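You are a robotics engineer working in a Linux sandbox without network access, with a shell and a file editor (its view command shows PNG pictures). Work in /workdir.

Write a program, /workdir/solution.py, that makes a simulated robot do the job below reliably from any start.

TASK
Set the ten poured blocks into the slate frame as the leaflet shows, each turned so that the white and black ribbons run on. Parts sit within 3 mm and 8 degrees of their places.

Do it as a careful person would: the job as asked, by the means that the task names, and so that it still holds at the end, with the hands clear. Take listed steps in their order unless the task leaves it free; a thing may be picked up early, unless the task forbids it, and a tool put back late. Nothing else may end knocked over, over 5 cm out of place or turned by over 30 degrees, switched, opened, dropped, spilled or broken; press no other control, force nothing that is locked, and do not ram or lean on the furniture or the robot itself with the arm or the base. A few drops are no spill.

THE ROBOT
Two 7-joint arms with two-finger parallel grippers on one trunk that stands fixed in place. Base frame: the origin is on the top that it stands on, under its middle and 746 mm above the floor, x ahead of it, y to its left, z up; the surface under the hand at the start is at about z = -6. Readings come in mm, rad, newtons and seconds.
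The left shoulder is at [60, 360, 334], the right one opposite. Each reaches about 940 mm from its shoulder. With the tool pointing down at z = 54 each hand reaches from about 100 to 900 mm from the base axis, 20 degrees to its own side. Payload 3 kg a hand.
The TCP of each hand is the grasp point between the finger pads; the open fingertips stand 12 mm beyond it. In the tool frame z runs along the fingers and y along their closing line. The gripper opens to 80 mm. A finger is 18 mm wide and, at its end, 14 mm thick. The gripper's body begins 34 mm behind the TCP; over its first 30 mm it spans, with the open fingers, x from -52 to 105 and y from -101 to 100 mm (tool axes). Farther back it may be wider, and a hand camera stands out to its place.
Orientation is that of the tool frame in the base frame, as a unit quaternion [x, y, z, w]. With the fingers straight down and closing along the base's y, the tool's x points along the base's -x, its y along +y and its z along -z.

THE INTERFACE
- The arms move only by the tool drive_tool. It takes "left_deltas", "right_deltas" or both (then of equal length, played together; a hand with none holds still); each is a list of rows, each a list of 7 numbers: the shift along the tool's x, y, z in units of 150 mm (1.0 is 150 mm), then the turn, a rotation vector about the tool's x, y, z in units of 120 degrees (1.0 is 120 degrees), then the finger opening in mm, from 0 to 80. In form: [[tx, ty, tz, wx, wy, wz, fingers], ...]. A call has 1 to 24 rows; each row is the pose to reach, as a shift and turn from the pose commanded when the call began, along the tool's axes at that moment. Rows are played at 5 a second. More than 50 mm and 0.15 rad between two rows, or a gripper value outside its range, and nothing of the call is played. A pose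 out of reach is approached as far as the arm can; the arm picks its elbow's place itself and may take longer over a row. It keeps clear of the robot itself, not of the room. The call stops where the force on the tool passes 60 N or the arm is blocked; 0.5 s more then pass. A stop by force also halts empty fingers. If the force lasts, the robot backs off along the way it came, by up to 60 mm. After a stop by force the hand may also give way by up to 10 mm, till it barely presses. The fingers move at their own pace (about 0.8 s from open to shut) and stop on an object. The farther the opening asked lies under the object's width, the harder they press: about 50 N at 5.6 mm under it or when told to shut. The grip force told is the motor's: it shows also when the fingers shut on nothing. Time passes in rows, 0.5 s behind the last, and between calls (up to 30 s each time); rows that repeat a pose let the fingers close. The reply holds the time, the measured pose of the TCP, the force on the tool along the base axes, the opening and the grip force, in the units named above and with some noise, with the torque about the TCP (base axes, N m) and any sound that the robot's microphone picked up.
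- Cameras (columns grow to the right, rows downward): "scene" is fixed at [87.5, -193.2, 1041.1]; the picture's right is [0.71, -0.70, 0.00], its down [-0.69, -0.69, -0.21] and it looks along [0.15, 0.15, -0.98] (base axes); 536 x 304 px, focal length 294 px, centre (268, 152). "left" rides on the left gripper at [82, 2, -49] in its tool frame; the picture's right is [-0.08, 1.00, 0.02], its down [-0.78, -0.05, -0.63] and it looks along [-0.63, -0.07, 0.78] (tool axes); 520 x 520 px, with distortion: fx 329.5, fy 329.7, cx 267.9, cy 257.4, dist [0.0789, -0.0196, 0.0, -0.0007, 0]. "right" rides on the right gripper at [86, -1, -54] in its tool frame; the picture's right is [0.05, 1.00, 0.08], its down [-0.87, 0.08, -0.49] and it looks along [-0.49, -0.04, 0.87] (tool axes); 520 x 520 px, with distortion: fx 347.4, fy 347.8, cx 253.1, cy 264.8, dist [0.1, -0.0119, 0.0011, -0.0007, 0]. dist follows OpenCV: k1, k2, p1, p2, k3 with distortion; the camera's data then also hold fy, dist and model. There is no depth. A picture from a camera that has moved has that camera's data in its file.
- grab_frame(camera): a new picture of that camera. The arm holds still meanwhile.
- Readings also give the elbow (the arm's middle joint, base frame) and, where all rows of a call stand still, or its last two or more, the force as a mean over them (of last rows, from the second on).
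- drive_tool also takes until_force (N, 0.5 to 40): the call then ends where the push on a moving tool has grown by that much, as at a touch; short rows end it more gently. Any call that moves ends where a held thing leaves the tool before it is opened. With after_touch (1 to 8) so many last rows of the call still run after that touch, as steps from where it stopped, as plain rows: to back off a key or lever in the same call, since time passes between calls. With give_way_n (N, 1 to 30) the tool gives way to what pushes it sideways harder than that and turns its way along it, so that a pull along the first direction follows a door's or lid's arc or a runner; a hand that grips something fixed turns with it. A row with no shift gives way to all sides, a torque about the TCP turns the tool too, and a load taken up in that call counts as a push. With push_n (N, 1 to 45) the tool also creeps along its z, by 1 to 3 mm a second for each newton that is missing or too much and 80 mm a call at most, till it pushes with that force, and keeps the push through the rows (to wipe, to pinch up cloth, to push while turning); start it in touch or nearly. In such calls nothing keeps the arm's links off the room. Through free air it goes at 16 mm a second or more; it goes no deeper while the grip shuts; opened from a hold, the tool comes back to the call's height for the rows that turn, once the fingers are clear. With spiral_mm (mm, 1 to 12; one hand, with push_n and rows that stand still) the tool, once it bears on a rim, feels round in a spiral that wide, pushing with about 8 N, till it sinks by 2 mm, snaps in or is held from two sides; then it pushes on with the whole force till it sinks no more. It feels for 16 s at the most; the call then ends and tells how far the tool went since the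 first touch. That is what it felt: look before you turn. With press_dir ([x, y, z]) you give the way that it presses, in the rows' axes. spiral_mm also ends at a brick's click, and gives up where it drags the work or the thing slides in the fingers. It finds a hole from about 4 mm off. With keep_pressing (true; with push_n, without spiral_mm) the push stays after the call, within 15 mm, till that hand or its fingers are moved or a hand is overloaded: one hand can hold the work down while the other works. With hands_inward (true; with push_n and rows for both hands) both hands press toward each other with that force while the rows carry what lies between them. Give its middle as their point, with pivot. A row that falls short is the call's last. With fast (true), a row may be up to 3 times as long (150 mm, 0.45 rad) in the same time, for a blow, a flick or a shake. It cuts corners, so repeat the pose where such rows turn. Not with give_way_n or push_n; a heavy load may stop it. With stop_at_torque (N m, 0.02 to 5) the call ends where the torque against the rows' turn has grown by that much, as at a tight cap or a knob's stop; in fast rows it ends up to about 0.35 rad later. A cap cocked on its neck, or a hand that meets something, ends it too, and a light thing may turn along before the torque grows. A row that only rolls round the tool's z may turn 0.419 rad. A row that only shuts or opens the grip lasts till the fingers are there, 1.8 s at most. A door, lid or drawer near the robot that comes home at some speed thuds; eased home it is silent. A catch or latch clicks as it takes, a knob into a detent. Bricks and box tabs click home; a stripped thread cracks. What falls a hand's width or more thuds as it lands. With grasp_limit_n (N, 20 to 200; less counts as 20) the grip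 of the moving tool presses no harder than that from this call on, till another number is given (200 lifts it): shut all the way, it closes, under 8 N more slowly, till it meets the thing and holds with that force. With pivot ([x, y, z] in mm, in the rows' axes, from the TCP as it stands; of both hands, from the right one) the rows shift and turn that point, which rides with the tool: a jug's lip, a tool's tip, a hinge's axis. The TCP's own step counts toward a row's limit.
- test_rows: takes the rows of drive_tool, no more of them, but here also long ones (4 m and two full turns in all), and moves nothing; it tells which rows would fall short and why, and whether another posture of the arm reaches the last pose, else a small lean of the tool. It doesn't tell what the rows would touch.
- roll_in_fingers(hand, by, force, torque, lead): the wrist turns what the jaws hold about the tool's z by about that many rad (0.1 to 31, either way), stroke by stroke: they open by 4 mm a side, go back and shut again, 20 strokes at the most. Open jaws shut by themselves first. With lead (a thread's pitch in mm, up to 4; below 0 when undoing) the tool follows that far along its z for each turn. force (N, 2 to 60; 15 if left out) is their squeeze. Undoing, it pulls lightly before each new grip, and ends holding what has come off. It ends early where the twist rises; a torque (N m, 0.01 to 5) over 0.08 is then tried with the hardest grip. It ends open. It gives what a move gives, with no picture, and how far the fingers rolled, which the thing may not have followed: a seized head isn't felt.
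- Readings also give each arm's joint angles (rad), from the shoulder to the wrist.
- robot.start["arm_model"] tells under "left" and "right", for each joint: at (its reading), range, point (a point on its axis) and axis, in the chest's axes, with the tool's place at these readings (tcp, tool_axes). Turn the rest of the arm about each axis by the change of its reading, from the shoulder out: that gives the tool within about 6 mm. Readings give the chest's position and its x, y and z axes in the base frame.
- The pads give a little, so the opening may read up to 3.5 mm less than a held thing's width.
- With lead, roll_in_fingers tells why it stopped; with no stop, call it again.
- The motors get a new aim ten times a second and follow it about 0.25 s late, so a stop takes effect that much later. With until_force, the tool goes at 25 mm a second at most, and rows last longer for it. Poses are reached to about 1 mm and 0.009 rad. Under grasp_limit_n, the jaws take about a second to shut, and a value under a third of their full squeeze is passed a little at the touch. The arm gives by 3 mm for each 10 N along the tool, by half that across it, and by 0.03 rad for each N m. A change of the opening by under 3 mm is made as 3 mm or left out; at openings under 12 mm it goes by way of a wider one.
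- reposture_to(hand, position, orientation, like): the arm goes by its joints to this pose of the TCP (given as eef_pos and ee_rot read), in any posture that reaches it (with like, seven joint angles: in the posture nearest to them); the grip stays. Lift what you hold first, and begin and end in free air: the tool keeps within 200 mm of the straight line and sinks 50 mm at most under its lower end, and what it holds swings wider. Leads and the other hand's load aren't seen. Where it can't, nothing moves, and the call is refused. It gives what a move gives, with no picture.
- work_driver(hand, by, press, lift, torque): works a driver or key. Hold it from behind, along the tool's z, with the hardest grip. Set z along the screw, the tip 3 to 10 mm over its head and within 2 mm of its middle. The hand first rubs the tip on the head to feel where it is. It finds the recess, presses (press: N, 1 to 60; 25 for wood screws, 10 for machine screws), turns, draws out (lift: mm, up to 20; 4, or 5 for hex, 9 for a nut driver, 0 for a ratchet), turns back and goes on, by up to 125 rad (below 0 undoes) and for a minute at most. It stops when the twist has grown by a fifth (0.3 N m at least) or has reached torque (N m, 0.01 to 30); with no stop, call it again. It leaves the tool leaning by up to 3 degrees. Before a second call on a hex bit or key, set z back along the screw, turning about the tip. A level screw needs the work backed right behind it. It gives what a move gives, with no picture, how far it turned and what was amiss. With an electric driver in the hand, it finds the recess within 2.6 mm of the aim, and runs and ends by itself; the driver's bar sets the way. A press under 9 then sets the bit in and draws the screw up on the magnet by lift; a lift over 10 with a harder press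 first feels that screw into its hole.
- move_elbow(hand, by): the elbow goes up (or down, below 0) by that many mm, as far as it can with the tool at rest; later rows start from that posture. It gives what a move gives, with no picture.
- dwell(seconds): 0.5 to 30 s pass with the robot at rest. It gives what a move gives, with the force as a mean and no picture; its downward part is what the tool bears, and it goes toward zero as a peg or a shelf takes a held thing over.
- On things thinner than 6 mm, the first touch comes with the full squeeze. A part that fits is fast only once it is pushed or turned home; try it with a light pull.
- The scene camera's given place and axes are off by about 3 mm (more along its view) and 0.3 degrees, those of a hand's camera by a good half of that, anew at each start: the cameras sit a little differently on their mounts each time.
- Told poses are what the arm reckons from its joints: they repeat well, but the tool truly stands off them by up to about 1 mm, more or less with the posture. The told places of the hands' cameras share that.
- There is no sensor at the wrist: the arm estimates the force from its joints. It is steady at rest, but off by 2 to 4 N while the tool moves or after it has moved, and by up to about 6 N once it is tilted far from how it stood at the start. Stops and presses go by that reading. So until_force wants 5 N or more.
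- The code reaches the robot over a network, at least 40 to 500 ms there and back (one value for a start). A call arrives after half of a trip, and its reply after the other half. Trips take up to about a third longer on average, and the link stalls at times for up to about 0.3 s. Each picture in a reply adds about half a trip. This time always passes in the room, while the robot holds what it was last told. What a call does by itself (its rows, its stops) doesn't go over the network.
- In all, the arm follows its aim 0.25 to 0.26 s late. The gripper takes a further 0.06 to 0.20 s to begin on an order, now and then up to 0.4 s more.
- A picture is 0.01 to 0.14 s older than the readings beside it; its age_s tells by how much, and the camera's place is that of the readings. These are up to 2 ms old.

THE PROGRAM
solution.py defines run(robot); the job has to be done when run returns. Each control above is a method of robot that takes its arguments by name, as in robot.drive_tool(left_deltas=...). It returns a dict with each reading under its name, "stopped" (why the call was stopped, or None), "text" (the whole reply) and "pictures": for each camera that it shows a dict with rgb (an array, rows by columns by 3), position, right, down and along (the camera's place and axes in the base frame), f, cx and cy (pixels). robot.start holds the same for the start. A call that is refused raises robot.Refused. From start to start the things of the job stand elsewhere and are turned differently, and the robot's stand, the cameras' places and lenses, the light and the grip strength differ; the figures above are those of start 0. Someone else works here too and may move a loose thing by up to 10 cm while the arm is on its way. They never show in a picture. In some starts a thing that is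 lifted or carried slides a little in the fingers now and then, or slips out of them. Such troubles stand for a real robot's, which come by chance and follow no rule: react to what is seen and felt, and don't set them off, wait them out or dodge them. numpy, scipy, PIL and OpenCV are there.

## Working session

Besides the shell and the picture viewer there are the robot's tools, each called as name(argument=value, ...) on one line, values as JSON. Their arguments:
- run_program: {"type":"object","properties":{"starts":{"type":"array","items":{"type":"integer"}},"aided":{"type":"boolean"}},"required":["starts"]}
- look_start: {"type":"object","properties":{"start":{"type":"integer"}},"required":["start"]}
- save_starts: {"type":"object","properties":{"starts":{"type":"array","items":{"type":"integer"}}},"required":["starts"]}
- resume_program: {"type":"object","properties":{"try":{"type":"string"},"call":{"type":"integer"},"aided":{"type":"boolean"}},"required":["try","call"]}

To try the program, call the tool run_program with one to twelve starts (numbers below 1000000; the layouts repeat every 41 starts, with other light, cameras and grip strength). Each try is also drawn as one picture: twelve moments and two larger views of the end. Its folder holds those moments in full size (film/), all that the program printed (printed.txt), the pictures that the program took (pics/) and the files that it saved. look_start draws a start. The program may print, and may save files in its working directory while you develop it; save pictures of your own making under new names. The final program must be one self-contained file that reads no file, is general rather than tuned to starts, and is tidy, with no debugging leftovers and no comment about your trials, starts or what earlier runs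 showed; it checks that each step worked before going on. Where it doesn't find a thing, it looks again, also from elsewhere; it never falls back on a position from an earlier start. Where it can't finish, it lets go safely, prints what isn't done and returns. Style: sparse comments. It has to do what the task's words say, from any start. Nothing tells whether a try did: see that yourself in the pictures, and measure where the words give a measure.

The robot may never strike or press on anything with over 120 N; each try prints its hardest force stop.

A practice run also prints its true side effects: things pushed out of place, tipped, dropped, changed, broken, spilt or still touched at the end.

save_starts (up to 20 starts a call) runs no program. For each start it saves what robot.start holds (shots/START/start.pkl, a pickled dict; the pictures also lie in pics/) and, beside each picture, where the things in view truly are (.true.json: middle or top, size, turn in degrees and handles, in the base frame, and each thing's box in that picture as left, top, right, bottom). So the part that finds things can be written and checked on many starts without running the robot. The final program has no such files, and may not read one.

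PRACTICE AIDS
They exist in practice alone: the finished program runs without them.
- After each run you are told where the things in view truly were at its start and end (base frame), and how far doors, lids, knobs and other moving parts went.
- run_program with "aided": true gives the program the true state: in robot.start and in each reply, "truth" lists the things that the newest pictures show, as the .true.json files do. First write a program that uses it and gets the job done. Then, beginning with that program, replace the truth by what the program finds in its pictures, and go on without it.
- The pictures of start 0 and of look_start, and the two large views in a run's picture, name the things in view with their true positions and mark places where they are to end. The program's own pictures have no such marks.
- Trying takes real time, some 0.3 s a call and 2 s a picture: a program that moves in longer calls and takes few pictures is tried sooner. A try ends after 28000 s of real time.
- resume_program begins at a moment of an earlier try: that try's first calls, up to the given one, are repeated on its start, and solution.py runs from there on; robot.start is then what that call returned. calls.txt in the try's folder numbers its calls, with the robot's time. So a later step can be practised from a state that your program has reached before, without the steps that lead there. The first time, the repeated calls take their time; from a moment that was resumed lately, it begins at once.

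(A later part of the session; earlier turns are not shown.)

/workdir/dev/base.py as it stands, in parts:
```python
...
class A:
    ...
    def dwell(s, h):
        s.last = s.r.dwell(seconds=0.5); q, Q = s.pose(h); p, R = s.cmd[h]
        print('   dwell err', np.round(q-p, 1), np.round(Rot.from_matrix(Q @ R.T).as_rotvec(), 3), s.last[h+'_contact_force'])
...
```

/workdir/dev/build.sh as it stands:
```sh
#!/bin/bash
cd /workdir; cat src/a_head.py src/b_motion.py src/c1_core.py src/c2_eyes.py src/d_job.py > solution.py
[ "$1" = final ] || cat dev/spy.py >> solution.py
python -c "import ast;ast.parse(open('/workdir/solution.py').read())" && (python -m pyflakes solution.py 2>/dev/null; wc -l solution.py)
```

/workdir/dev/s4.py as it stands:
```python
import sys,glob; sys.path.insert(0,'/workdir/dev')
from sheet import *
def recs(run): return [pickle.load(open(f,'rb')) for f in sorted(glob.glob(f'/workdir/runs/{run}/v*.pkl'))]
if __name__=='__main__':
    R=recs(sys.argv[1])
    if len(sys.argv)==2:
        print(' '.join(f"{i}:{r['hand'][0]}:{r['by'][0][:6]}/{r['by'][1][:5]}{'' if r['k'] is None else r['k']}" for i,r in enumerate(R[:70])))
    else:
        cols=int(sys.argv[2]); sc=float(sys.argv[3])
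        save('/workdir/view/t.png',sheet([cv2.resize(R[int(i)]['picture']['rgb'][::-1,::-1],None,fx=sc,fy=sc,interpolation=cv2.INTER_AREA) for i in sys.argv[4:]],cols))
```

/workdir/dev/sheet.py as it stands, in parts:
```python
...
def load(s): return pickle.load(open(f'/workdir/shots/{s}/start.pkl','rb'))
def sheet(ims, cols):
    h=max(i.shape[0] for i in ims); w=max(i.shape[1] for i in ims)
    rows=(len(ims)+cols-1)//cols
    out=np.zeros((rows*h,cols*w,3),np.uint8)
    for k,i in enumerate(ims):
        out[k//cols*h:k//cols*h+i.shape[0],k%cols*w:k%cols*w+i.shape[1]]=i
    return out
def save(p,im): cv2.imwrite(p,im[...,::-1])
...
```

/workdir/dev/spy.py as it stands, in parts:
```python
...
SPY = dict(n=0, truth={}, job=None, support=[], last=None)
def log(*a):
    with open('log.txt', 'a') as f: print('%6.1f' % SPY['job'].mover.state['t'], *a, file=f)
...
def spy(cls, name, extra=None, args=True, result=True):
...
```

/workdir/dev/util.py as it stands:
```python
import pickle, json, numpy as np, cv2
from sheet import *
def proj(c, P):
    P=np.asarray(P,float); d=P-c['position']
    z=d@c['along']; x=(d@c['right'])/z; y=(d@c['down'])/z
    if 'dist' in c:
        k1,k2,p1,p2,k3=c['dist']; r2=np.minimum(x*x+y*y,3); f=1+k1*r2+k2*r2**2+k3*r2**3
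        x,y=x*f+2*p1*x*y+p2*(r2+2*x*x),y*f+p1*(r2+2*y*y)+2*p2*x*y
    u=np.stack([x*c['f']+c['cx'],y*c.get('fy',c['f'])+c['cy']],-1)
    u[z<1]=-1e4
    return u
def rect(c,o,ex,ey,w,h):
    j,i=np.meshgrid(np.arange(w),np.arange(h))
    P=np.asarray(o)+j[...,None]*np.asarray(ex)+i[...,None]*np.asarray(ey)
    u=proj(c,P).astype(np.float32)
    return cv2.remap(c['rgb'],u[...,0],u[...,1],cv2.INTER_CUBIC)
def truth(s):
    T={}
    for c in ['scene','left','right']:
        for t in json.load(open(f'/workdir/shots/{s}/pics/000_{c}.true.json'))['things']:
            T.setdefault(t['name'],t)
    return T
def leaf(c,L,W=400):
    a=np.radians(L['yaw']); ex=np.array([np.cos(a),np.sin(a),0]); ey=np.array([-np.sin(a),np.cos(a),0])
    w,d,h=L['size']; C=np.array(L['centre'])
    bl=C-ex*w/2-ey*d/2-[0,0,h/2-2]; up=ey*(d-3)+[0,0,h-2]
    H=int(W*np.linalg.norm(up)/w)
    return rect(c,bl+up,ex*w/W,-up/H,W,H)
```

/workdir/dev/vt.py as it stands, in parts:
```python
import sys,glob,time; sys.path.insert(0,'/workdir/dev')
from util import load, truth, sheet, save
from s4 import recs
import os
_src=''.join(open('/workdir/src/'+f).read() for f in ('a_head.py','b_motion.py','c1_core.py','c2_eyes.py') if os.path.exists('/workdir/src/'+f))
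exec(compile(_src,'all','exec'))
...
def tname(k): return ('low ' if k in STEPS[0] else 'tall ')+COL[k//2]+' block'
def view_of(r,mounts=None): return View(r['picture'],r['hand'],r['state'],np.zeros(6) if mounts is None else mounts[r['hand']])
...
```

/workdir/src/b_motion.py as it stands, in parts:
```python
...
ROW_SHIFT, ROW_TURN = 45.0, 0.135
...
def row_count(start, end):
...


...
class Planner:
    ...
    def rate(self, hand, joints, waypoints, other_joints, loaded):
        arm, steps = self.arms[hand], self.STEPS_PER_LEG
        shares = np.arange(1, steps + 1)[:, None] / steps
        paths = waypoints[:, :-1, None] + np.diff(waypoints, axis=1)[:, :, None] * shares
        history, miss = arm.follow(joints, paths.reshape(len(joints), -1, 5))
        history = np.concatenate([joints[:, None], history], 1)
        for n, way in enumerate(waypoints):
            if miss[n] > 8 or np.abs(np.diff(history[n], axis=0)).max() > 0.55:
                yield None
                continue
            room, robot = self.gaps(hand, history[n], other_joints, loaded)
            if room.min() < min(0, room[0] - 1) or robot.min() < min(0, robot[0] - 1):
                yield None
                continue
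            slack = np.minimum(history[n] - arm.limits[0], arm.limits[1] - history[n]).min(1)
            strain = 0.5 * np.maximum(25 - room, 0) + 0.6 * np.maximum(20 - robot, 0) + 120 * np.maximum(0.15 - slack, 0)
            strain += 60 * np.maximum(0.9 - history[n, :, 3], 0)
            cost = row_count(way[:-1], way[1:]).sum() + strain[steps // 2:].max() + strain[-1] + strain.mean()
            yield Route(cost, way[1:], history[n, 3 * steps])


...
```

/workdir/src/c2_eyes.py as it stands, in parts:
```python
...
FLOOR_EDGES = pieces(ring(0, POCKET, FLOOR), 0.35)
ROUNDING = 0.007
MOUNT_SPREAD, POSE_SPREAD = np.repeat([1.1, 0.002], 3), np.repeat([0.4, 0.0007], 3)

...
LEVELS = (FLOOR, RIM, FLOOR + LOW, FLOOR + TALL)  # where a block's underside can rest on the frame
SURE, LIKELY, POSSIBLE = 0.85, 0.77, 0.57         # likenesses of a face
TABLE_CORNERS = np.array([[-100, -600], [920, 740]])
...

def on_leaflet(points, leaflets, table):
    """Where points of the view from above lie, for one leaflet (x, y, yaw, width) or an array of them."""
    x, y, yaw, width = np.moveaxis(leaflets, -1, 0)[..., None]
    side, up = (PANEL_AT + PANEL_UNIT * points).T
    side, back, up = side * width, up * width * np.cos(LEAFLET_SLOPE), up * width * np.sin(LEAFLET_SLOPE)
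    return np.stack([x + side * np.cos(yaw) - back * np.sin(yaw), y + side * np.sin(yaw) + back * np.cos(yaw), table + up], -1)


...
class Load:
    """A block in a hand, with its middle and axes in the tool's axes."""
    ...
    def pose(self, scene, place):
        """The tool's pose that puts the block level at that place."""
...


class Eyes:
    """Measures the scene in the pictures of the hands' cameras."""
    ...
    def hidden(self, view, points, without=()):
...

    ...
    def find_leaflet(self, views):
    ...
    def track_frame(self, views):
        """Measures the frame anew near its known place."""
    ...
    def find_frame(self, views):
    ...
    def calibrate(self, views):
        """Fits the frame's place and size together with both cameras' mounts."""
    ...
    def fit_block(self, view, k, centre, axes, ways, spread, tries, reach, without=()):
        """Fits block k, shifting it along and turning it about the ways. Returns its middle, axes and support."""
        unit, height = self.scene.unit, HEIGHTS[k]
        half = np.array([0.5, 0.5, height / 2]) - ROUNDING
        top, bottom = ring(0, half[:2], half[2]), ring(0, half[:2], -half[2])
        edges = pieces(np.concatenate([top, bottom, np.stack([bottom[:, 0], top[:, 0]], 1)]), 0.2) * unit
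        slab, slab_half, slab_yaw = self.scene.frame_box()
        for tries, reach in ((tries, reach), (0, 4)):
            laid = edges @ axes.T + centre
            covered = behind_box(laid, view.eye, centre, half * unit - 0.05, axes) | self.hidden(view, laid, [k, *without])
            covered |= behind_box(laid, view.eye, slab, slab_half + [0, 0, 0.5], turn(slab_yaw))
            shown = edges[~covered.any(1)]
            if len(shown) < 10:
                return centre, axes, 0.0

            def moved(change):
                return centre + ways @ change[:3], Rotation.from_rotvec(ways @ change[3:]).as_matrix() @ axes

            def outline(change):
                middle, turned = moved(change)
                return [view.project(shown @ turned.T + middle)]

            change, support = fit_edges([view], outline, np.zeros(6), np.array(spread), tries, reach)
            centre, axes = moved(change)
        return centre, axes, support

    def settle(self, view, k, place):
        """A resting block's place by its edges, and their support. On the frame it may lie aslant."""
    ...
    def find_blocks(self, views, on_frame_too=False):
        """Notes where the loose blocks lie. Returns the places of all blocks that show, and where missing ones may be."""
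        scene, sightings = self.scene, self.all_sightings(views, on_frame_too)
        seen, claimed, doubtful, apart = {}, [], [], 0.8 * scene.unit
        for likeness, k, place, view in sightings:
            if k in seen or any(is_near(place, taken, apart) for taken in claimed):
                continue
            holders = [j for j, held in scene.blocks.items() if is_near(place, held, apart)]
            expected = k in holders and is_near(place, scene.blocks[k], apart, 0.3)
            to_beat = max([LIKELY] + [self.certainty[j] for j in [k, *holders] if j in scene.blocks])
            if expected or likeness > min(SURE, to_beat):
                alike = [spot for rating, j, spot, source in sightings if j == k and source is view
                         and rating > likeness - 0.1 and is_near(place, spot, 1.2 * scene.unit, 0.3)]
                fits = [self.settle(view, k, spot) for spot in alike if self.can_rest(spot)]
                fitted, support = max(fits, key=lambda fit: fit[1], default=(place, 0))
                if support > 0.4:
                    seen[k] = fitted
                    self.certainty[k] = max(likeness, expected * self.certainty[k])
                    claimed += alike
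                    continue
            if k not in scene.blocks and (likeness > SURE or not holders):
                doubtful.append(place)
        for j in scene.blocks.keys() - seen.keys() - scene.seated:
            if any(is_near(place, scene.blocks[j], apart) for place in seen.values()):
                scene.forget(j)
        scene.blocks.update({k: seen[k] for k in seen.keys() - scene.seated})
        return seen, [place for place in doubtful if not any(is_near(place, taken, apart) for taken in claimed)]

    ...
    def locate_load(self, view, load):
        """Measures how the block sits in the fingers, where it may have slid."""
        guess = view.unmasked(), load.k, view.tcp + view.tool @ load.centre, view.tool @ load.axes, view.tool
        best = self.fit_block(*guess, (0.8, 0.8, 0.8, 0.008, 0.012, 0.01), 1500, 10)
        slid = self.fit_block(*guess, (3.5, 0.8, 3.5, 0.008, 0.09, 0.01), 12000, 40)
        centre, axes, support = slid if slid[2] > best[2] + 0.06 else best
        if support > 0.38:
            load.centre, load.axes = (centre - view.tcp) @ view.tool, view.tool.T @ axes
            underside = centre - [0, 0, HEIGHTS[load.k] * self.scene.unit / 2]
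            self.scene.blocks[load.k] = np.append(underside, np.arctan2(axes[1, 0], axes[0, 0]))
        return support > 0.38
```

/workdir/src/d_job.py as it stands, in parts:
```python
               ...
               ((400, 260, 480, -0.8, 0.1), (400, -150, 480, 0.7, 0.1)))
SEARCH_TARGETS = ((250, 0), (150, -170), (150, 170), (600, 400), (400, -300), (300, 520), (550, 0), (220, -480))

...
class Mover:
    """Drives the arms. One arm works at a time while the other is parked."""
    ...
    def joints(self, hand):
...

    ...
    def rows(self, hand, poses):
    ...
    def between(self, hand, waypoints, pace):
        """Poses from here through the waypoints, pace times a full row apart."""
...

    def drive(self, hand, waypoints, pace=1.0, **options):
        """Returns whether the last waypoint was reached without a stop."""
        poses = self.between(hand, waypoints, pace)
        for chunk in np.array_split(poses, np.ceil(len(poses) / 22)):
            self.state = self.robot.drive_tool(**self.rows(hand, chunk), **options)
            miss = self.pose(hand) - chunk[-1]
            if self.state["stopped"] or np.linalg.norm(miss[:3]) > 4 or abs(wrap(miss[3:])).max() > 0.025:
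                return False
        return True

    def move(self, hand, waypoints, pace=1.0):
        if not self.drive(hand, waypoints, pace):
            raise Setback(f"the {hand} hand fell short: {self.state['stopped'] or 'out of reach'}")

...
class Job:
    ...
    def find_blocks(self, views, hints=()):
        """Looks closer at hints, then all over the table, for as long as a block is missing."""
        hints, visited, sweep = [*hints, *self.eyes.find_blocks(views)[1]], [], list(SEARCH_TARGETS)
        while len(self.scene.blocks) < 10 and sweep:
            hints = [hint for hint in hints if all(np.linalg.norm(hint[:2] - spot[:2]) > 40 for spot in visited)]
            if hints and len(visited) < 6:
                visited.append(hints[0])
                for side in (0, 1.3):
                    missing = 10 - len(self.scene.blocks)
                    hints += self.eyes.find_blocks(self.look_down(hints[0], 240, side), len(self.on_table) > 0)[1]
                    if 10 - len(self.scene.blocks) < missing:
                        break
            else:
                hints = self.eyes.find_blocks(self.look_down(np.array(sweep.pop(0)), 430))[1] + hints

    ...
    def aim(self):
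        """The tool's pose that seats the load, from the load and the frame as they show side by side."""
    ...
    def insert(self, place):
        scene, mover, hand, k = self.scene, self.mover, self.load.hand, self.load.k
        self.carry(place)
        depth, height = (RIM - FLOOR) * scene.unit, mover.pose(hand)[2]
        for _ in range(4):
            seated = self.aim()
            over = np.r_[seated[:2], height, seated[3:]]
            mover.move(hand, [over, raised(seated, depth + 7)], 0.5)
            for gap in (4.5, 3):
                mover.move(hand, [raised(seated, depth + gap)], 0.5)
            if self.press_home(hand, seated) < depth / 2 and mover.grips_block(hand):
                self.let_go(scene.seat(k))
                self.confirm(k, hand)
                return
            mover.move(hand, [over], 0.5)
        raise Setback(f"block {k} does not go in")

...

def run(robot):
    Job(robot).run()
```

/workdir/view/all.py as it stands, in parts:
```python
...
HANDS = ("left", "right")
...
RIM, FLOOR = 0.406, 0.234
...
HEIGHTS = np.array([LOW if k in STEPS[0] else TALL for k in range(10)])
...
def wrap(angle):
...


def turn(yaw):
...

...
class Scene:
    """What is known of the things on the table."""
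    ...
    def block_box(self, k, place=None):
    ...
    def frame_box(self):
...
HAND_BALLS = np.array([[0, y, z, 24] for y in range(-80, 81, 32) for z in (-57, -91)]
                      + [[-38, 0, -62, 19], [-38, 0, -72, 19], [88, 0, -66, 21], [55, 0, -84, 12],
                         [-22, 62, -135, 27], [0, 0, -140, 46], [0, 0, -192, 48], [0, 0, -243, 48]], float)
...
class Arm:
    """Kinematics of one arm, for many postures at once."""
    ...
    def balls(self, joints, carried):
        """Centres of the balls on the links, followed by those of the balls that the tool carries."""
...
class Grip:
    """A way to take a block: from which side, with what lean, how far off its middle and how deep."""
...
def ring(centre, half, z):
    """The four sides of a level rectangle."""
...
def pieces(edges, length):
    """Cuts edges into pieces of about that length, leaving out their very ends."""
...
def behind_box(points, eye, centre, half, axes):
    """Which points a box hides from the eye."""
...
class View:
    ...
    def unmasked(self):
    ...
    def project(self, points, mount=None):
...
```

```bash
cd /workdir && awk '$1<150 || ($1>305 && $1<330)' runs/014_start1/log.txt | cut -c1-330; cat > dev/t11.py <<'EOF'
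from vt import *
st=load(1); arms={h:Arm(h,st) for h in HANDS}; A=arms['left']; print(A.limits)
for q in ([0.866, 0.637, 0.578, 2.189, 0.316, 0.211, -1.389],[0.77, 0.611, 0.646, 2.243, 0.339, 0.155, -1.438]):
    c,r=A.balls(np.array([q]),HAND_BALLS); c=c[0]
    D=np.linalg.norm(c[:11,None]-c[11:],axis=-1)-r[:11,None]-r[11:]
    print(D.min(1),D.argmin(1)); print(c[4:11].round(0).tolist())
EOF
cd dev; python t11.py
```

```text
   7.7 find_leaflet [[v0 v1]] -> True S[0.34 0.54 0.27 0.27 0.38 0.29] [466.62  24.2   -1.47 443.94]
  12.7 find_frame [[v0 v1 v2 v3]] -> True S[0.31 0.29 0.29 0.45 0.40 0.25 0.28 0.69] [317.87  29.22 268.29  -5.32  44.38] err[ 1.87 -1.78  0.27]
  45.1 calibrate [[v0 v1 v2 v3 v4 v5 v6 v7 v8 v9 v10 v11]] -> True S[0.91 0.91 0.92 0.92 0.92 0.93 0.90 0.90] [316.58  31.17 267.91  -9.73  44.56] err[ 0.58  0.17 -0.11][array([-0.45,  0.74, -2.56, -0.46, -0.93, -5.61]), array([-0.95, -0.64, -0.18,  1.32, -0.4 ,  2.85])]
  50.4 read_leaflet [v12] -> True S[0.72 0.71] 
  50.4 find_blocks [[v0 v1 v2 v3 v4 v5 v6 v7 v8 v9 v10 v11]] ->  S[0.63 0.63 0.68 0.68 0.78 0.78 0.69 0.69] [0.   0.87 0.91 0.91 0.92 0.92 0.93 0.86 0.93 0.93] missing [0]
  62.6 find_blocks [[v13] False] ->  S[] [0.   0.87 0.91 0.91 0.92 0.92 0.93 0.86 0.93 0.93] missing [0]
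  70.7 find_blocks [[v14] False] ->  S[] [0.   0.87 0.91 0.91 0.92 0.92 0.93 0.86 0.93 0.93] missing [0]
  74.6 find_blocks [[v15] False] ->  S[] [0.   0.87 0.91 0.91 0.92 0.92 0.93 0.86 0.93 0.93] missing [0]
  77.2 find_blocks [[v16] False] ->  S[] [0.   0.87 0.91 0.91 0.92 0.92 0.93 0.86 0.93 0.93] missing [0]
  88.2 find_blocks [[v17] False] ->  S[] [0.   0.87 0.91 0.91 0.92 0.92 0.93 0.86 0.93 0.93] missing [0]
  99.7 find_blocks [[v18] False] ->  S[] [0.   0.87 0.91 0.91 0.92 0.92 0.93 0.86 0.93 0.93] missing [0]
 112.3 find_blocks [[v19] False] ->  S[0.73 0.73] [0.   0.87 0.91 0.91 0.92 0.92 0.93 0.86 0.93 0.93] missing [0]
 116.2 find_blocks [[v20] False] ->  S[0.74 0.74 0.77 0.77 0.67 0.66] [0.   0.87 0.91 0.91 0.92 0.92 0.93 0.86 0.93 0.93] missing [0]
 122.0 find_blocks [[v21] False] ->  S[0.76 0.78] [0.   0.87 0.91 0.91 0.92 0.92 0.93 0.86 0.93 0.93] missing [0]
 125.8 find_blocks [[v22] False] ->  S[] [0.   0.87 0.91 0.91 0.92 0.92 0.93 0.86 0.93 0.93] missing [0]
 132.3 find_blocks [[v23] False] ->  S[] [0.   0.87 0.91 0.91 0.92 0.92 0.93 0.86 0.93 0.93] missing [0]
 137.6 find_blocks [[v24] False] ->  S[] [0.   0.87 0.91 0.91 0.92 0.92 0.93 0.86 0.93 0.93] missing [0]
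 147.2 find_blocks [[v25]] ->  S[0.68 0.69 0.67 0.69 0.65 0.74 0.71 0.72] [0.81 0.87 0.91 0.91 0.92 0.93 0.93 0.86 0.93 0.93] missing []
 149.8 agreed  -> T(48 left [1, 0, 0, False] 59 False)  
 306.2 find_blocks [[v40] False] ->  S[0.65 0.66] [0.93 0.87 0.91 0.93 0.92 0.93 0.93 0.86 0.93 0.93] missing []
 306.2 locate_block [v40 0] -> True S[0.65 0.66] [ 105.13 -243.39   -8.67   -2.38]err[ 1.13 -0.39  1.05  0.44] tilt0
 312.9 !! pick the left hand fell short: out of reach | t: 312.9 ; left_eef_pos: [110.9, -227.6, 60.5] ; left_ee_rot: [0.91, 0.353, -0.207, 0.07] ; left_contact_force: [-7.8, 11.1, -9.9] ; left_moment: [0.33, 0.25, -0.52] ; left_opening: 43.4 ; left_finger_force: 43.0 ; left_joint angles: [0.866, 0.637, 0.578, 2.189, 0.316, 0.21
 316.0 !! lower the left hand fell short: out of reach | t: 316.0 ; left_eef_pos: [128.6, -219.9, 73.5] ; left_ee_rot: [0.904, 0.358, -0.211, 0.097] ; left_contact_force: [1.3, 2.2, -3.7] ; left_moment: [-0.24, 0.16, 0.04] ; left_opening: 43.4 ; left_finger_force: 42.6 ; left_joint angles: [0.77, 0.611, 0.646, 2.243, 0.339, 0.15
 324.8 lower [[ 128.6  -219.9    -9.47   -2.38]] -> None  
 324.8 free_hands [] -> []  
 329.0 track_frame [[v41 v42]] -> True S[0.76 0.76] [316.73  31.35 267.67  -8.06  44.56] err[ 0.73  0.35 -0.35]
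 329.0 find_blocks [[v41 v42]] ->  S[0.66 0.65 0.80 0.75 0.73 0.73 0.59 0.59] [0.93 0.87 0.94 0.93 0.92 0.93 0.93 0.86 0.93 0.93] missing []
 329.0 recover [] -> None  
 329.0 agreed  -> None  
 329.0 agreed  -> T(114 left [3, 0.7, 14, True] 59 False)  
[[-2.86 -1.73 -2.86  0.1  -2.86 -0.58 -3.65]
 [ 2.86  1.73  2.86  3.04  2.86  3.12  2.08]]
[465.06 405.35 385.88 372.09 298.13 305.93 161.99  84.56  30.15  16.63 -10.73] [19 19 19 19 19 19 19 19 19 18 18]
[[234.0, 157.0, 529.0], [133.0, 134.0, 565.0], [187.0, 23.0, 478.0], [191.0, -3.0, 387.0], [196.0, -29.0, 296.0], [189.0, -62.0, 211.0], [131.0, -97.0, 242.0]]
[451.47 384.44 372.31 363.36 292.59 300.94 156.73  79.57  26.58  16.63 -10.73] [19 19 19 19 19 19 19 19 19 18 18]
[[245.0, 173.0, 536.0], [144.0, 148.0, 574.0], [199.0, 39.0, 486.0], [202.0, 14.0, 394.0], [204.0, -11.0, 303.0], [196.0, -44.0, 218.0], [140.0, -82.0, 251.0]]
```

```bash
cd /workdir/dev && cat >> vt.py <<'EOF'
def restore(r):
    S=Scene(); vars(S).update({k:copy(x) for k,x in r['scene'].items()}); E=Eyes(None,S); E.mounts={h:m.copy() for h,m in r['mounts'].items()}; E.certainty=r['certainty'].copy()
    L=None
    if r['load']:
        L=Load.__new__(Load); vars(L).update(r['load']); L.grip=Grip(**r['load']['grip'])
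    return S,E,view_of(r,E.mounts),L
def rec(run,i):
    import pickle; return pickle.load(open(f'/workdir/runs/{run}/v{i:03d}.pkl','rb'))
def box_edges(S,k,c,ax,shrink=0):
    half=np.array([.5,.5,HEIGHTS[k]/2])*S.unit-shrink; top,bot=ring(0,half[:2],half[2]),ring(0,half[:2],-half[2])
    return np.concatenate([top,bot,np.stack([bot[:,0],top[:,0]],1)])@ax.T+c
def zoom(v,edges_list,z=4,g=1.6,pad=25):
    P=v.project(np.concatenate(edges_list)).reshape(-1,2); lo=np.clip(P.min(0)-pad,0,520).astype(int); hi=np.clip(P.max(0)+pad,0,520).astype(int)
    im=np.clip(v.rgb*g,0,255).astype(np.uint8)[lo[1]:hi[1],lo[0]:hi[0]]; im=cv2.resize(im,None,fx=z,fy=z,interpolation=cv2.INTER_CUBIC)
    for e,col in zip(edges_list,((0,255,0),(0,255,255),(255,0,255))):
        for a,b in e:
            for p in v.project(np.linspace(a,b,14)): cv2.circle(im,tuple(np.int32(((p-lo+.5)*z-.5)*16)),20,col,-1,cv2.LINE_AA,4)
    return im[::-1,::-1]
EOF
cat > t12.py <<'EOF'
from vt import *
ims=[]
for run,i in (('014_start0',17),('014_start0',22),('014_start1',51),('014_start1',32)):
    r=rec(run,i); S,E,v,L=restore(r); e0=box_edges(S,L.k,v.tcp+v.tool@L.centre,v.tool@L.axes); c0=L.centre
    E.locate_load(v,L); print(L.centre-c0); ims.append(zoom(v,[e0,box_edges(S,L.k,v.tcp+v.tool@L.centre,v.tool@L.axes)],3.3))
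save('/workdir/view/t.png',sheet(ims,2))
EOF
python t12.py
```

```text
[ 1.36 -0.   -1.27]
[ 0.01  0.34 -0.07]
[-0.09  0.33 -0.76]
[0.81 0.24 0.59]
```

View /workdir/view/t.png

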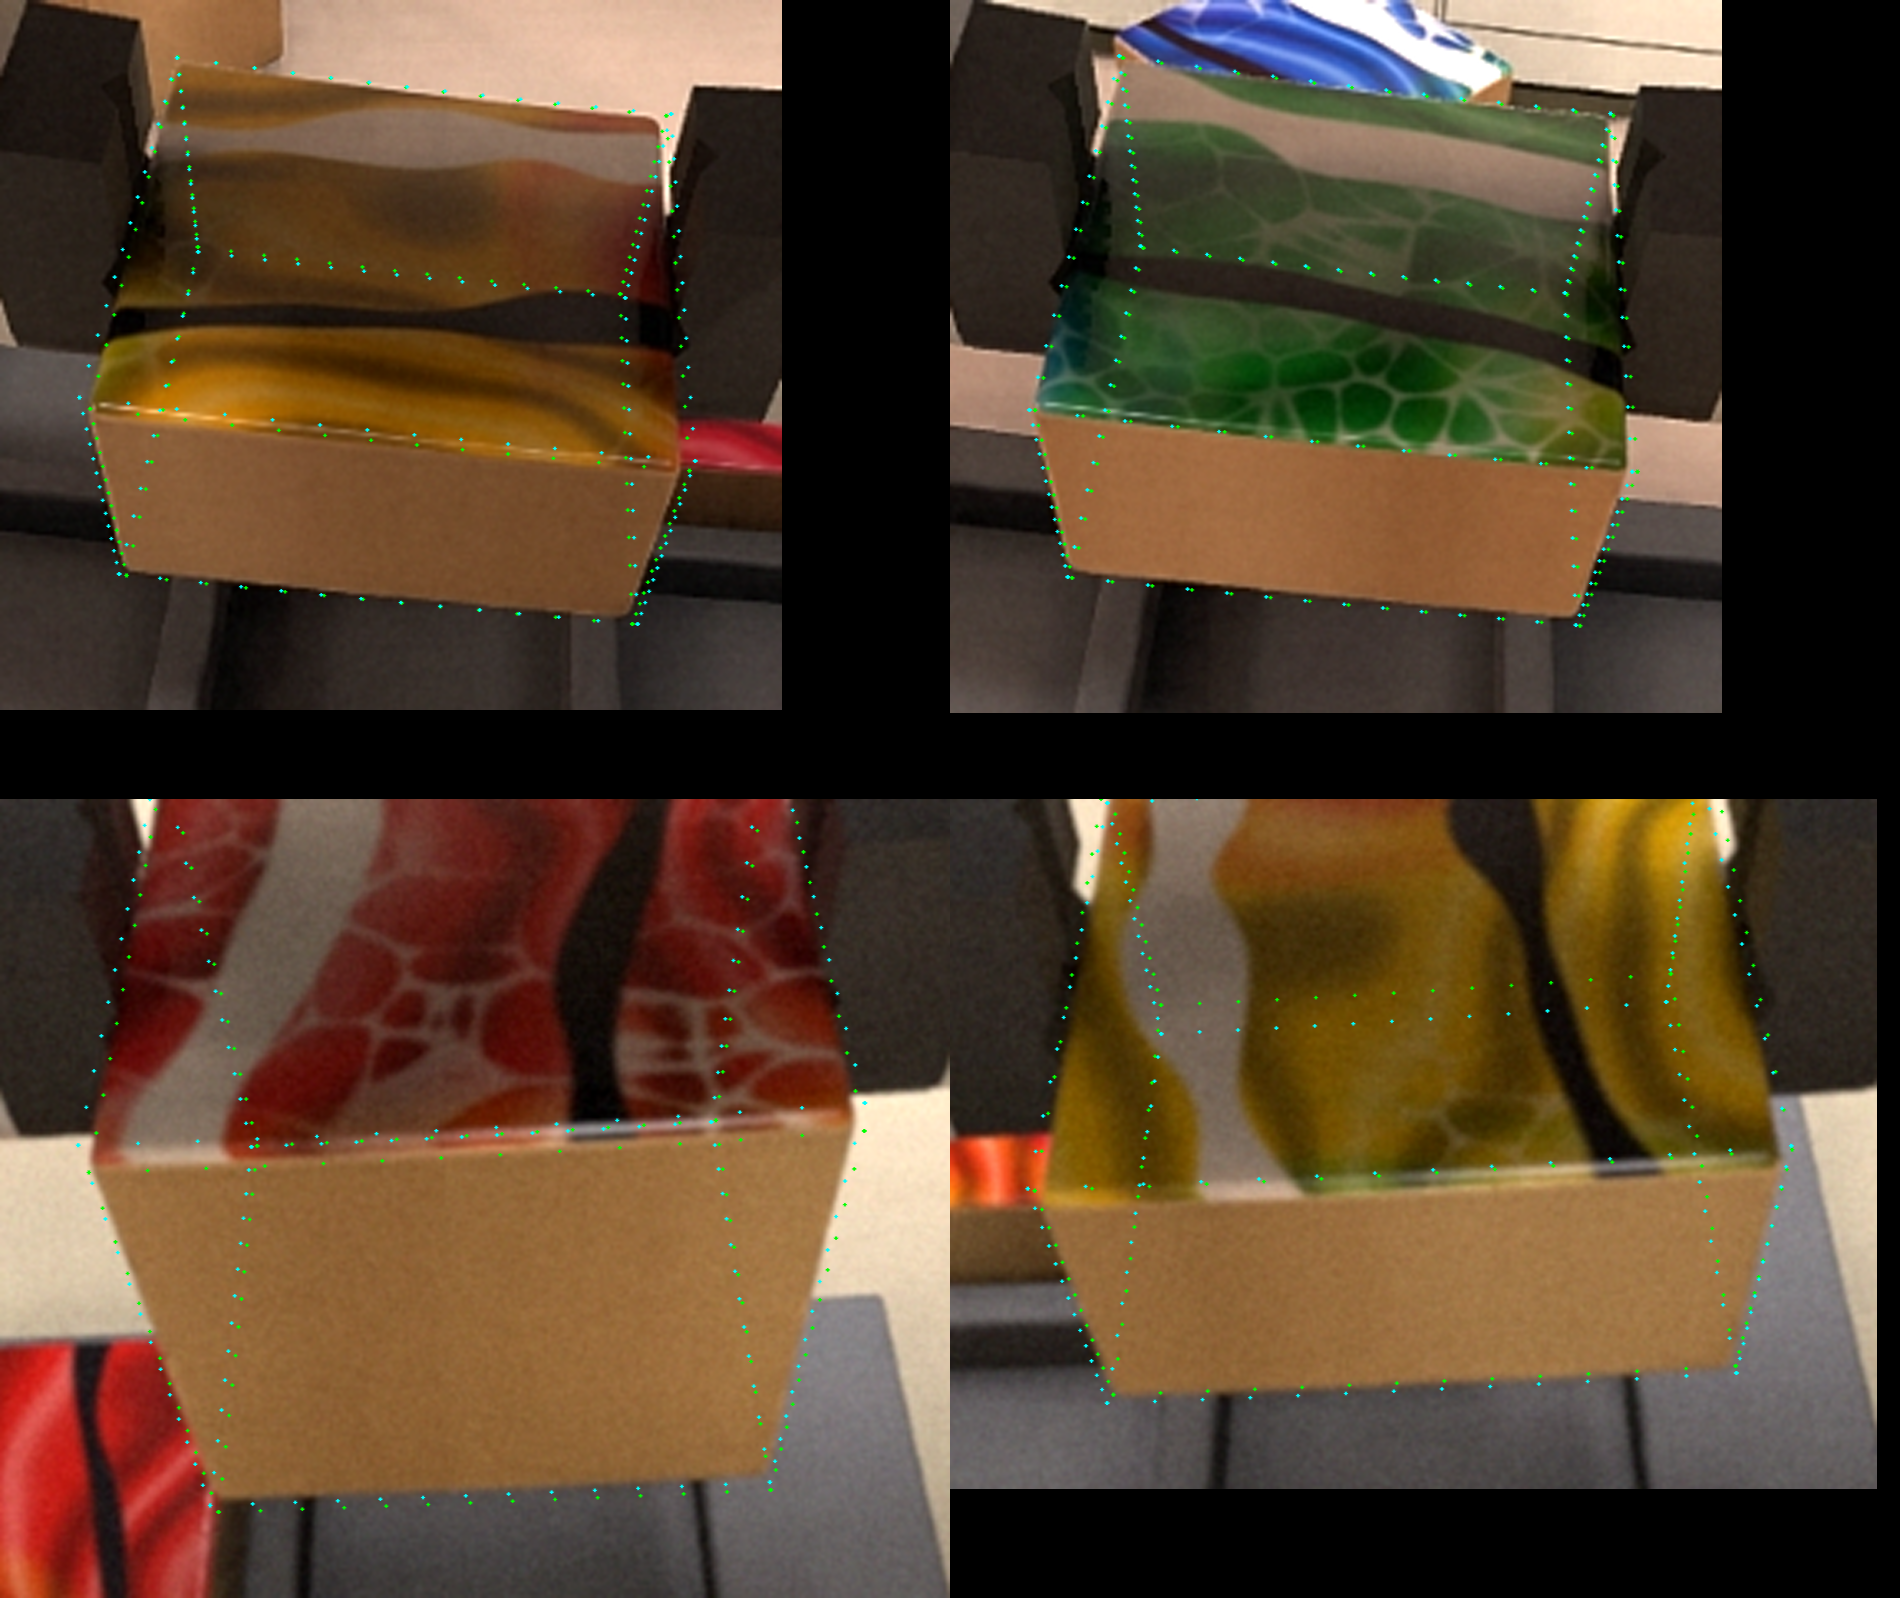

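```bash
cd /workdir && python - <<'EOF'
p='src/c2_eyes.py'; s=open(p).read()
s=s.replace("ROUNDING = 0.007\n","ROUNDING, PAINT_LINE = 0.025, np.array([1, 1, 0.5])  # of a block's edges, and where on it the paint ends\n")
s=s.replace('''def on_leaflet(''','''def block_edges(height, eye):
    """The pieces of a rounded block's outline and creases that show from the eye, in its own axes."""
    inner = np.array([0.5, 0.5, height / 2]) - ROUNDING
    top, bottom = ring(0, inner[:2], inner[2]), ring(0, inner[:2], -inner[2])
    edges = pieces(np.concatenate([top, bottom, np.stack([bottom[:, 0], top[:, 0]], 1)]), 0.2)
    middles = edges.mean(1)
    normals = np.sign(middles) * np.isclose(np.abs(middles), inner)
    facing = normals * (eye - middles)
    sides = (facing > 0).sum(1, keepdims=True)
    outward = normals * np.where(sides == 2, PAINT_LINE, np.abs(facing).sum(1, keepdims=True) - np.abs(facing))
    return (edges + ROUNDING * (outward / np.linalg.norm(outward, axis=1, keepdims=True))[:, None])[sides[:, 0] > 0]


def on_leaflet(''',1)
a=s.index("        unit, height = self.scene.unit, HEIGHTS[k]\n        half = np.array([0.5, 0.5, height / 2]) - ROUNDING"); b=s.index("            covered |= behind_box(laid, view.eye, slab,")
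s=s[:a]+'''        unit = self.scene.unit
        slab, slab_half, slab_yaw = self.scene.frame_box()
        for tries, reach in ((tries, reach), (0, 4)):
            edges = block_edges(HEIGHTS[k], (view.eye - centre) @ axes / unit) * unit
            laid = edges @ axes.T + centre
            covered = self.hidden(view, laid, [k, *without])
'''+s[b:]
open(p,'w').write(s)
EOF
cd dev; cat > t13.py <<'EOF'
import vt
from vt import *
D=[];P=[]
for run in sys.argv[1:] or ('014_start0','014_start1'):
    for r in recs(run):
        if r['by'][0]=='look_at_load': D.append((r,*restore(r)))
        if r['by'][0]=='pick': P.append((r,*restore(r)))
for R_,w in [(a,b) for a in (.018,.025,.032,.04) for b in (0,.35,.7)]:
    vt.ROUNDING=R_; vt.PAINT_LINE=np.array([1,1,w]); A=[];B=[]
    for r,S,E,v,L in D:
        c,ax,s=E.fit_block(v.unmasked(),L.k,v.tcp+v.tool@L.centre,v.tool@L.axes,v.tool,(2,.8,2,.008,.04,.01),3000,14)
        t=r['truth'][tname(L.k)]; tilt=np.array([ax[:,2]@v.tool[:,0]]) if t['tilt']==0 and L.grip.lean==0 else [np.nan]
        A.append([*(c-t['centre'])@v.tool,tilt[0]*57.3,s])
    for r,S,E,v,L in P:
        k=r['k']; t=r['truth'][tname(k)]
        if np.linalg.norm(S.blocks[k][:2]-t['centre'][:2])>4: continue
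        p,s=E.settle(v,k,S.blocks[k]); B.append([*(S.block_box(k,p)[0]-t['centre'])@v.tool,s])
    print(R_,w,'hold',np.nanmean(A,0),np.nanstd(A,0),'pick',np.mean(B,0),np.std(B,0))
EOF
python t13.py
```

```text
0.018 0 hold [-0.67  0.18 -0.44 -0.7   0.63] [0.64 0.49 0.57 0.69 0.06] pick [-0.8   0.25  0.31  0.67] [0.45 0.54 0.58 0.06]
0.018 0.35 hold [-0.63  0.15 -0.44 -0.71  0.64] [0.78 0.5  0.59 1.31 0.06] pick [-0.75  0.26  0.32  0.67] [0.46 0.55 0.56 0.06]
0.018 0.7 hold [-0.65  0.12 -0.4  -0.64  0.64] [0.73 0.49 0.6  1.06 0.06] pick [-0.73  0.26  0.33  0.67] [0.47 0.55 0.57 0.05]
0.025 0 hold [-0.22  0.15 -0.72 -1.19  0.62] [0.74 0.49 0.48 0.43 0.06] pick [-0.55  0.24 -0.07  0.65] [0.47 0.54 0.58 0.06]
0.025 0.35 hold [-0.29  0.17 -0.7  -0.48  0.64] [0.8  0.49 0.64 0.48 0.06] pick [-0.51  0.25 -0.07  0.67] [0.47 0.55 0.56 0.06]
0.025 0.7 hold [-0.36  0.13 -0.6  -0.32  0.64] [0.77 0.49 0.63 1.24 0.06] pick [-0.48  0.26 -0.04  0.68] [0.48 0.55 0.57 0.05]
0.032 0 hold [ 0.16  0.17 -0.96 -1.68  0.6 ] [0.91 0.51 0.88 1.08 0.06] pick [-0.26  0.25 -0.44  0.63] [0.5  0.55 0.6  0.06]
0.032 0.35 hold [ 0.07  0.16 -0.95 -0.85  0.62] [0.75 0.48 0.54 0.41 0.06] pick [-0.27  0.25 -0.43  0.66] [0.48 0.55 0.61 0.06]
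0.032 0.7 hold [ 0.06  0.19 -0.93 -0.49  0.64] [0.92 0.47 0.68 0.96 0.06] pick [-0.22  0.25 -0.42  0.68] [0.48 0.56 0.57 0.05]
0.04 0 hold [ 0.64  0.12 -1.25 -2.09  0.57] [1.17 0.5  0.98 1.93 0.07] pick [-0.19  0.25 -0.64  0.61] [0.82 0.59 0.87 0.07]
0.04 0.35 hold [ 0.51  0.16 -1.22 -1.26  0.61] [0.88 0.48 0.58 0.48 0.06] pick [-0.03  0.22 -0.83  0.64] [0.57 0.57 0.65 0.06]
0.04 0.7 hold [ 0.32  0.16 -1.11 -0.3   0.64] [0.72 0.47 0.57 0.55 0.05] pick [ 0.04  0.24 -0.82  0.68] [0.58 0.58 0.64 0.06]
```

```bash
cd /workdir/dev && cat > t14.py <<'EOF'
import vt,pickle,os
from vt import *
def tplace(t,S): return np.r_[t['centre'][:2],S.table+(FLOOR*S.unit if t['foot_top_z'][0]>S.table+5 else 0),np.radians(t['yaw'])]
D=[]
for run in ('007_start0','010_start1','010_start6','010_start33'):
    R=recs(run); E=Eyes(None,Scene()); S=E.scene; V=[view_of(r,E.mounts) for r in R]
    E.find_leaflet(V[:2]),E.find_frame(V[:4]); E.calibrate(V[:4]+[v for v,r in zip(V,R) if r['by'][1]=='calibrate'])
    for r,v in zip(R,V):
        if r['by'][0]=='insert' and r['state'][r['hand']+'_finger_force']>5:
            k=r['k']; t=r['truth'][tname(k)]; F=r['truth']['slate frame']
            S.blocks={j:tplace(r['truth'][tname(j)],S) for j in range(10)}; S.frame=np.r_[F['centre'][:2],np.radians(F['yaw'])]
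            S.blocks[k][2]=t['centre'][2]-HEIGHTS[k]*S.unit/2; E.track_frame([v])
            S2=copy(S); S2.blocks=dict(S.blocks); E2=Eyes(None,S2)
            D.append((r,S2,E2,v,k,np.array(t['centre']),turn(np.radians(t['yaw']))))
for run in sys.argv[1:] or ('014_start0','014_start1'):
    for r in recs(run):
        if r['by'][0]=='look_at_load' and r['by'][1]=='aim':
            S,E,v,L=restore(r); E.locate_load(v,copy(L)); E.track_frame([v]); D.append((r,S,E,v,L.k,v.tcp+v.tool@L.centre,v.tool@L.axes))
print(len(D))
for R_,w in [(a,b) for a in (.018,.023,.028) for b in (.5,.8,1.1,1.5)]:
    vt.ROUNDING=R_; vt.PAINT_LINE=np.array([1,1,w]); A=[]
    for r,S,E,v,k,c,ax in D:
        c,ax,s=E.fit_block(v.unmasked(),k,c,ax,v.tool,(2,.8,2,.008,.04,.01),3000,14)
        t=r['truth'][tname(k)]; F=r['truth']['slate frame']; tilt=np.array([ax[:,2]@v.tool[:,0]]) if t['tilt']==0 else [np.nan]
        fe=np.r_[S.frame[:2]-F['centre'][:2],S.table+RIM*S.unit/2-F['centre'][2]]
        A.append([*(c-t['centre']-fe)@v.tool,tilt[0]*57.3,s])
    print(R_,w,'hold',np.nanmean(A,0),np.nanstd(A,0),np.nanmax(np.abs(A),0))
EOF
python t14.py
```

```text
64
0.018 0.5 hold [-0.36  0.04 -0.29  0.11  0.64] [0.75 0.52 0.54 2.73 0.05] [ 1.98  1.79  1.93 15.8   0.77]
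0.018 0.8 hold [-0.41  0.01 -0.27  0.31  0.64] [0.71 0.49 0.55 2.74 0.05] [ 1.74  1.08  1.85 16.13  0.76]
0.018 1.1 hold [-0.37 -0.01 -0.28  0.2   0.64] [0.68 0.48 0.57 2.85 0.05] [ 1.67  1.1   1.78 16.25  0.76]
0.018 1.5 hold [-0.45  0.   -0.22  0.35  0.64] [0.65 0.5  0.58 2.9  0.05] [ 1.69  1.33  1.68 16.49  0.75]
0.023 0.5 hold [-0.11  0.04 -0.49  0.24  0.64] [0.75 0.48 0.54 2.74 0.05] [ 2.91  1.1   2.16 15.72  0.76]
0.023 0.8 hold [-0.15  0.01 -0.44  0.34  0.64] [0.67 0.47 0.53 2.72 0.05] [ 2.1   1.07  2.06 16.11  0.77]
0.023 1.1 hold [-0.15 -0.01 -0.43  0.32  0.64] [0.66 0.48 0.58 2.82 0.05] [ 1.91  1.09  2.01 16.32  0.77]
0.023 1.5 hold [-0.2   0.01 -0.37  0.43  0.64] [0.65 0.48 0.51 2.91 0.05] [ 1.63  1.11  1.85 16.58  0.75]
0.028 0.5 hold [ 0.15  0.02 -0.69  0.22  0.64] [0.7  0.46 0.55 2.58 0.05] [ 2.9   1.1   2.66 15.67  0.74]
0.028 0.8 hold [ 0.11  0.03 -0.62  0.35  0.64] [0.69 0.47 0.54 2.72 0.05] [ 2.43  1.12  2.27 16.08  0.77]
0.028 1.1 hold [ 0.1   0.01 -0.61  0.44  0.64] [0.69 0.48 0.59 2.66 0.05] [ 2.27  1.09  2.25 15.16  0.77]
0.028 1.5 hold [ 0.04  0.01 -0.53  0.43  0.64] [0.66 0.48 0.54 2.92 0.05] [ 1.95  1.1   2.01 16.67  0.76]
```

```bash
cd /workdir && python - <<'EOF'
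p='src/c2_eyes.py'; s=open(p).read()
s=s.replace("ROUNDING, PAINT_LINE = 0.025, np.array([1, 1, 0.5])  # of a block's edges, and where on it the paint ends\n","ROUNDING = 0.024  # of a block's edges\n")
s=s.replace("np.where(sides == 2, PAINT_LINE,","np.where(sides == 2, 1,")
s=s.replace("SURE, LIKELY, POSSIBLE = 0.85, 0.77, 0.57         # likenesses of a face","SURE, LIKELY, DOUBTFUL, POSSIBLE = 0.85, 0.77, 0.68, 0.57  # likenesses of a face")
s=s.replace("if k not in scene.blocks and (likeness > SURE or not holders):","if k not in scene.blocks and likeness > (SURE if holders else DOUBTFUL):")
s=s.replace("slid if slid[2] > best[2] + 0.06 else best","slid if slid[2] > best[2] + 0.08 else best")
open(p,'w').write(s)

p='src/b_motion.py'; s=open(p).read()
s=s.replace("            strain += 60 * np.maximum(0.9 - history[n, :, 3], 0)\n","            strain += 60 * np.maximum(0.9 - history[n, :, 3], 0) + 80 * np.maximum(0.45 - history[n, :, 5], 0)  # stretched elbow, wrist\n")
open(p,'w').write(s)

p='src/d_job.py'; s=open(p).read()
a=s.index("    def drive(self"); b=s.index("    def move(self")
s=s[:a]+'''    def is_at(self, hand, pose):
        miss = self.pose(hand) - pose
        return np.linalg.norm(miss[:3]) < 4 and abs(wrap(miss[3:])).max() < 0.025

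    def drive(self, hand, waypoints, pace=1.0, **options):
        """Returns whether the last waypoint was reached without a stop."""
        poses = self.between(hand, waypoints, pace)
        for chunk in np.array_split(poses, np.ceil(len(poses) / 22)):
            self.state = self.robot.drive_tool(**self.rows(hand, chunk), **options)
            if not self.state["stopped"] and not self.is_at(hand, chunk[-1]):
                self.state = self.robot.dwell(seconds=0.5)
                if not self.is_at(hand, chunk[-1]) and row_count(self.pose(hand), chunk[-1]) % (2 * np.pi / ROW_TURN) < 0.5:
                    self.state = self.robot.drive_tool(**self.rows(hand, self.between(hand, chunk[-1:], 0.1)), **options)
            if self.state["stopped"] or not self.is_at(hand, chunk[-1]):
                return False
        return True

'''+s[b:]
s=s.replace('''    def is_at(self, hand, pose):
        miss = self.pose(hand) - pose
        return np.linalg.norm(miss[:3]) < 4 and abs(wrap(miss[3:])).max() < 0.025
''','''    def is_at(self, hand, pose, tolerance=4):
        miss = self.pose(hand) - pose
        return np.linalg.norm(miss[:3]) < tolerance and abs(wrap(miss[3:])).max() < tolerance / 160
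''').replace("if not self.is_at(hand, chunk[-1]) and row_count(self.pose(hand), chunk[-1]) % (2 * np.pi / ROW_TURN) < 0.5:","if not self.is_at(hand, chunk[-1]) and self.is_at(hand, chunk[-1], 20):")
s=s.replace("if hints and len(visited) < 6:","if hints and len(visited) < 2 + (len(SEARCH_TARGETS) - len(sweep)) // 2:")
s=s.replace("SEARCH_TARGETS = ((250, 0), (150, -170), (150, 170), (600, 400), (400, -300), (300, 520), (550, 0), (220, -480))","SEARCH_TARGETS = ((150, -170), (150, 170), (300, 0), (600, 400), (400, -300), (300, 520), (550, 0), (220, -480))")
s=s.replace('''        for _ in range(4):
            seated = self.aim()
''','''        for nudge in ((0, 0), (0.9, 0), (-0.9, 0), (0, 0.9), (0, -0.9)):
            seated = self.aim()
            seated[:2] += turn(seated[3])[:2, :2] @ nudge
''')
open(p,'w').write(s)
p='dev/spy.py'; s=open(p).read()
s=s.replace("def run(robot):",'''_is_at = Mover.is_at
def is_at(self, hand, pose, tolerance=4):
    r = _is_at(self, hand, pose, tolerance)
    if not r and tolerance == 4 and sys._getframe(1).f_lineno != SPY['last']:
        m = self.pose(hand) - pose; m[3:] = wrap(m[3:]) * 57.3
        log('miss', hand, sys._getframe(2).f_code.co_name, sys._getframe(3).f_code.co_name, pose, m, self.joints(hand), self.state[hand + '_contact_force'])
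    return r
Mover.is_at = is_at
_drive = Mover.drive
def drive(self, hand, *a, **kw):
    r = _drive(self, hand, *a, **kw)
    f = np.linalg.norm(self.state[hand + '_contact_force'])
    if f > 10 or (self.state['stopped'] and sys._getframe(1).f_code.co_name not in ('press_home', 'lower')):
        log('force', hand, sys._getframe(1).f_code.co_name, sys._getframe(2).f_code.co_name, self.state['stopped'], self.pose(hand), self.state[hand + '_contact_force'], self.joints(hand))
    return r
Mover.drive = drive
def run(robot):''')
open(p,'w').write(s)
EOF
cat > dev/rep.py <<'EOF'
"""summary of runs: python dev/rep.py 015"""
import sys,glob,re
for d in sorted(sum([glob.glob(f'/workdir/runs/{a}*') for a in sys.argv[1:]],[])):
    try: L=open(d+'/log.txt').read().split('\n')
    except Exception as e: print(d,e); continue
    ph=[float(l.split('-> ')[1].split()[0]) for l in L if ' press_home ' in l]
    first=[l for l in L if ' agreed ' in l]
    print('==',d.split('/')[-1],'first',first[0].split()[0] if first else None,'press',' '.join('%.1f'%p for p in ph),'relays',sum(' lower ' in l for l in L))
    for l in L:
        if '!!' in l: print('  ',l.split('|')[0][:150])
        elif re.search(r' (miss|force) ',l[:14]) or ('-> False' in l and ' find_blocks' not in l): print('  ',l[:210])
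EOF
dev/build.sh
```

```text
1602 solution.py
```

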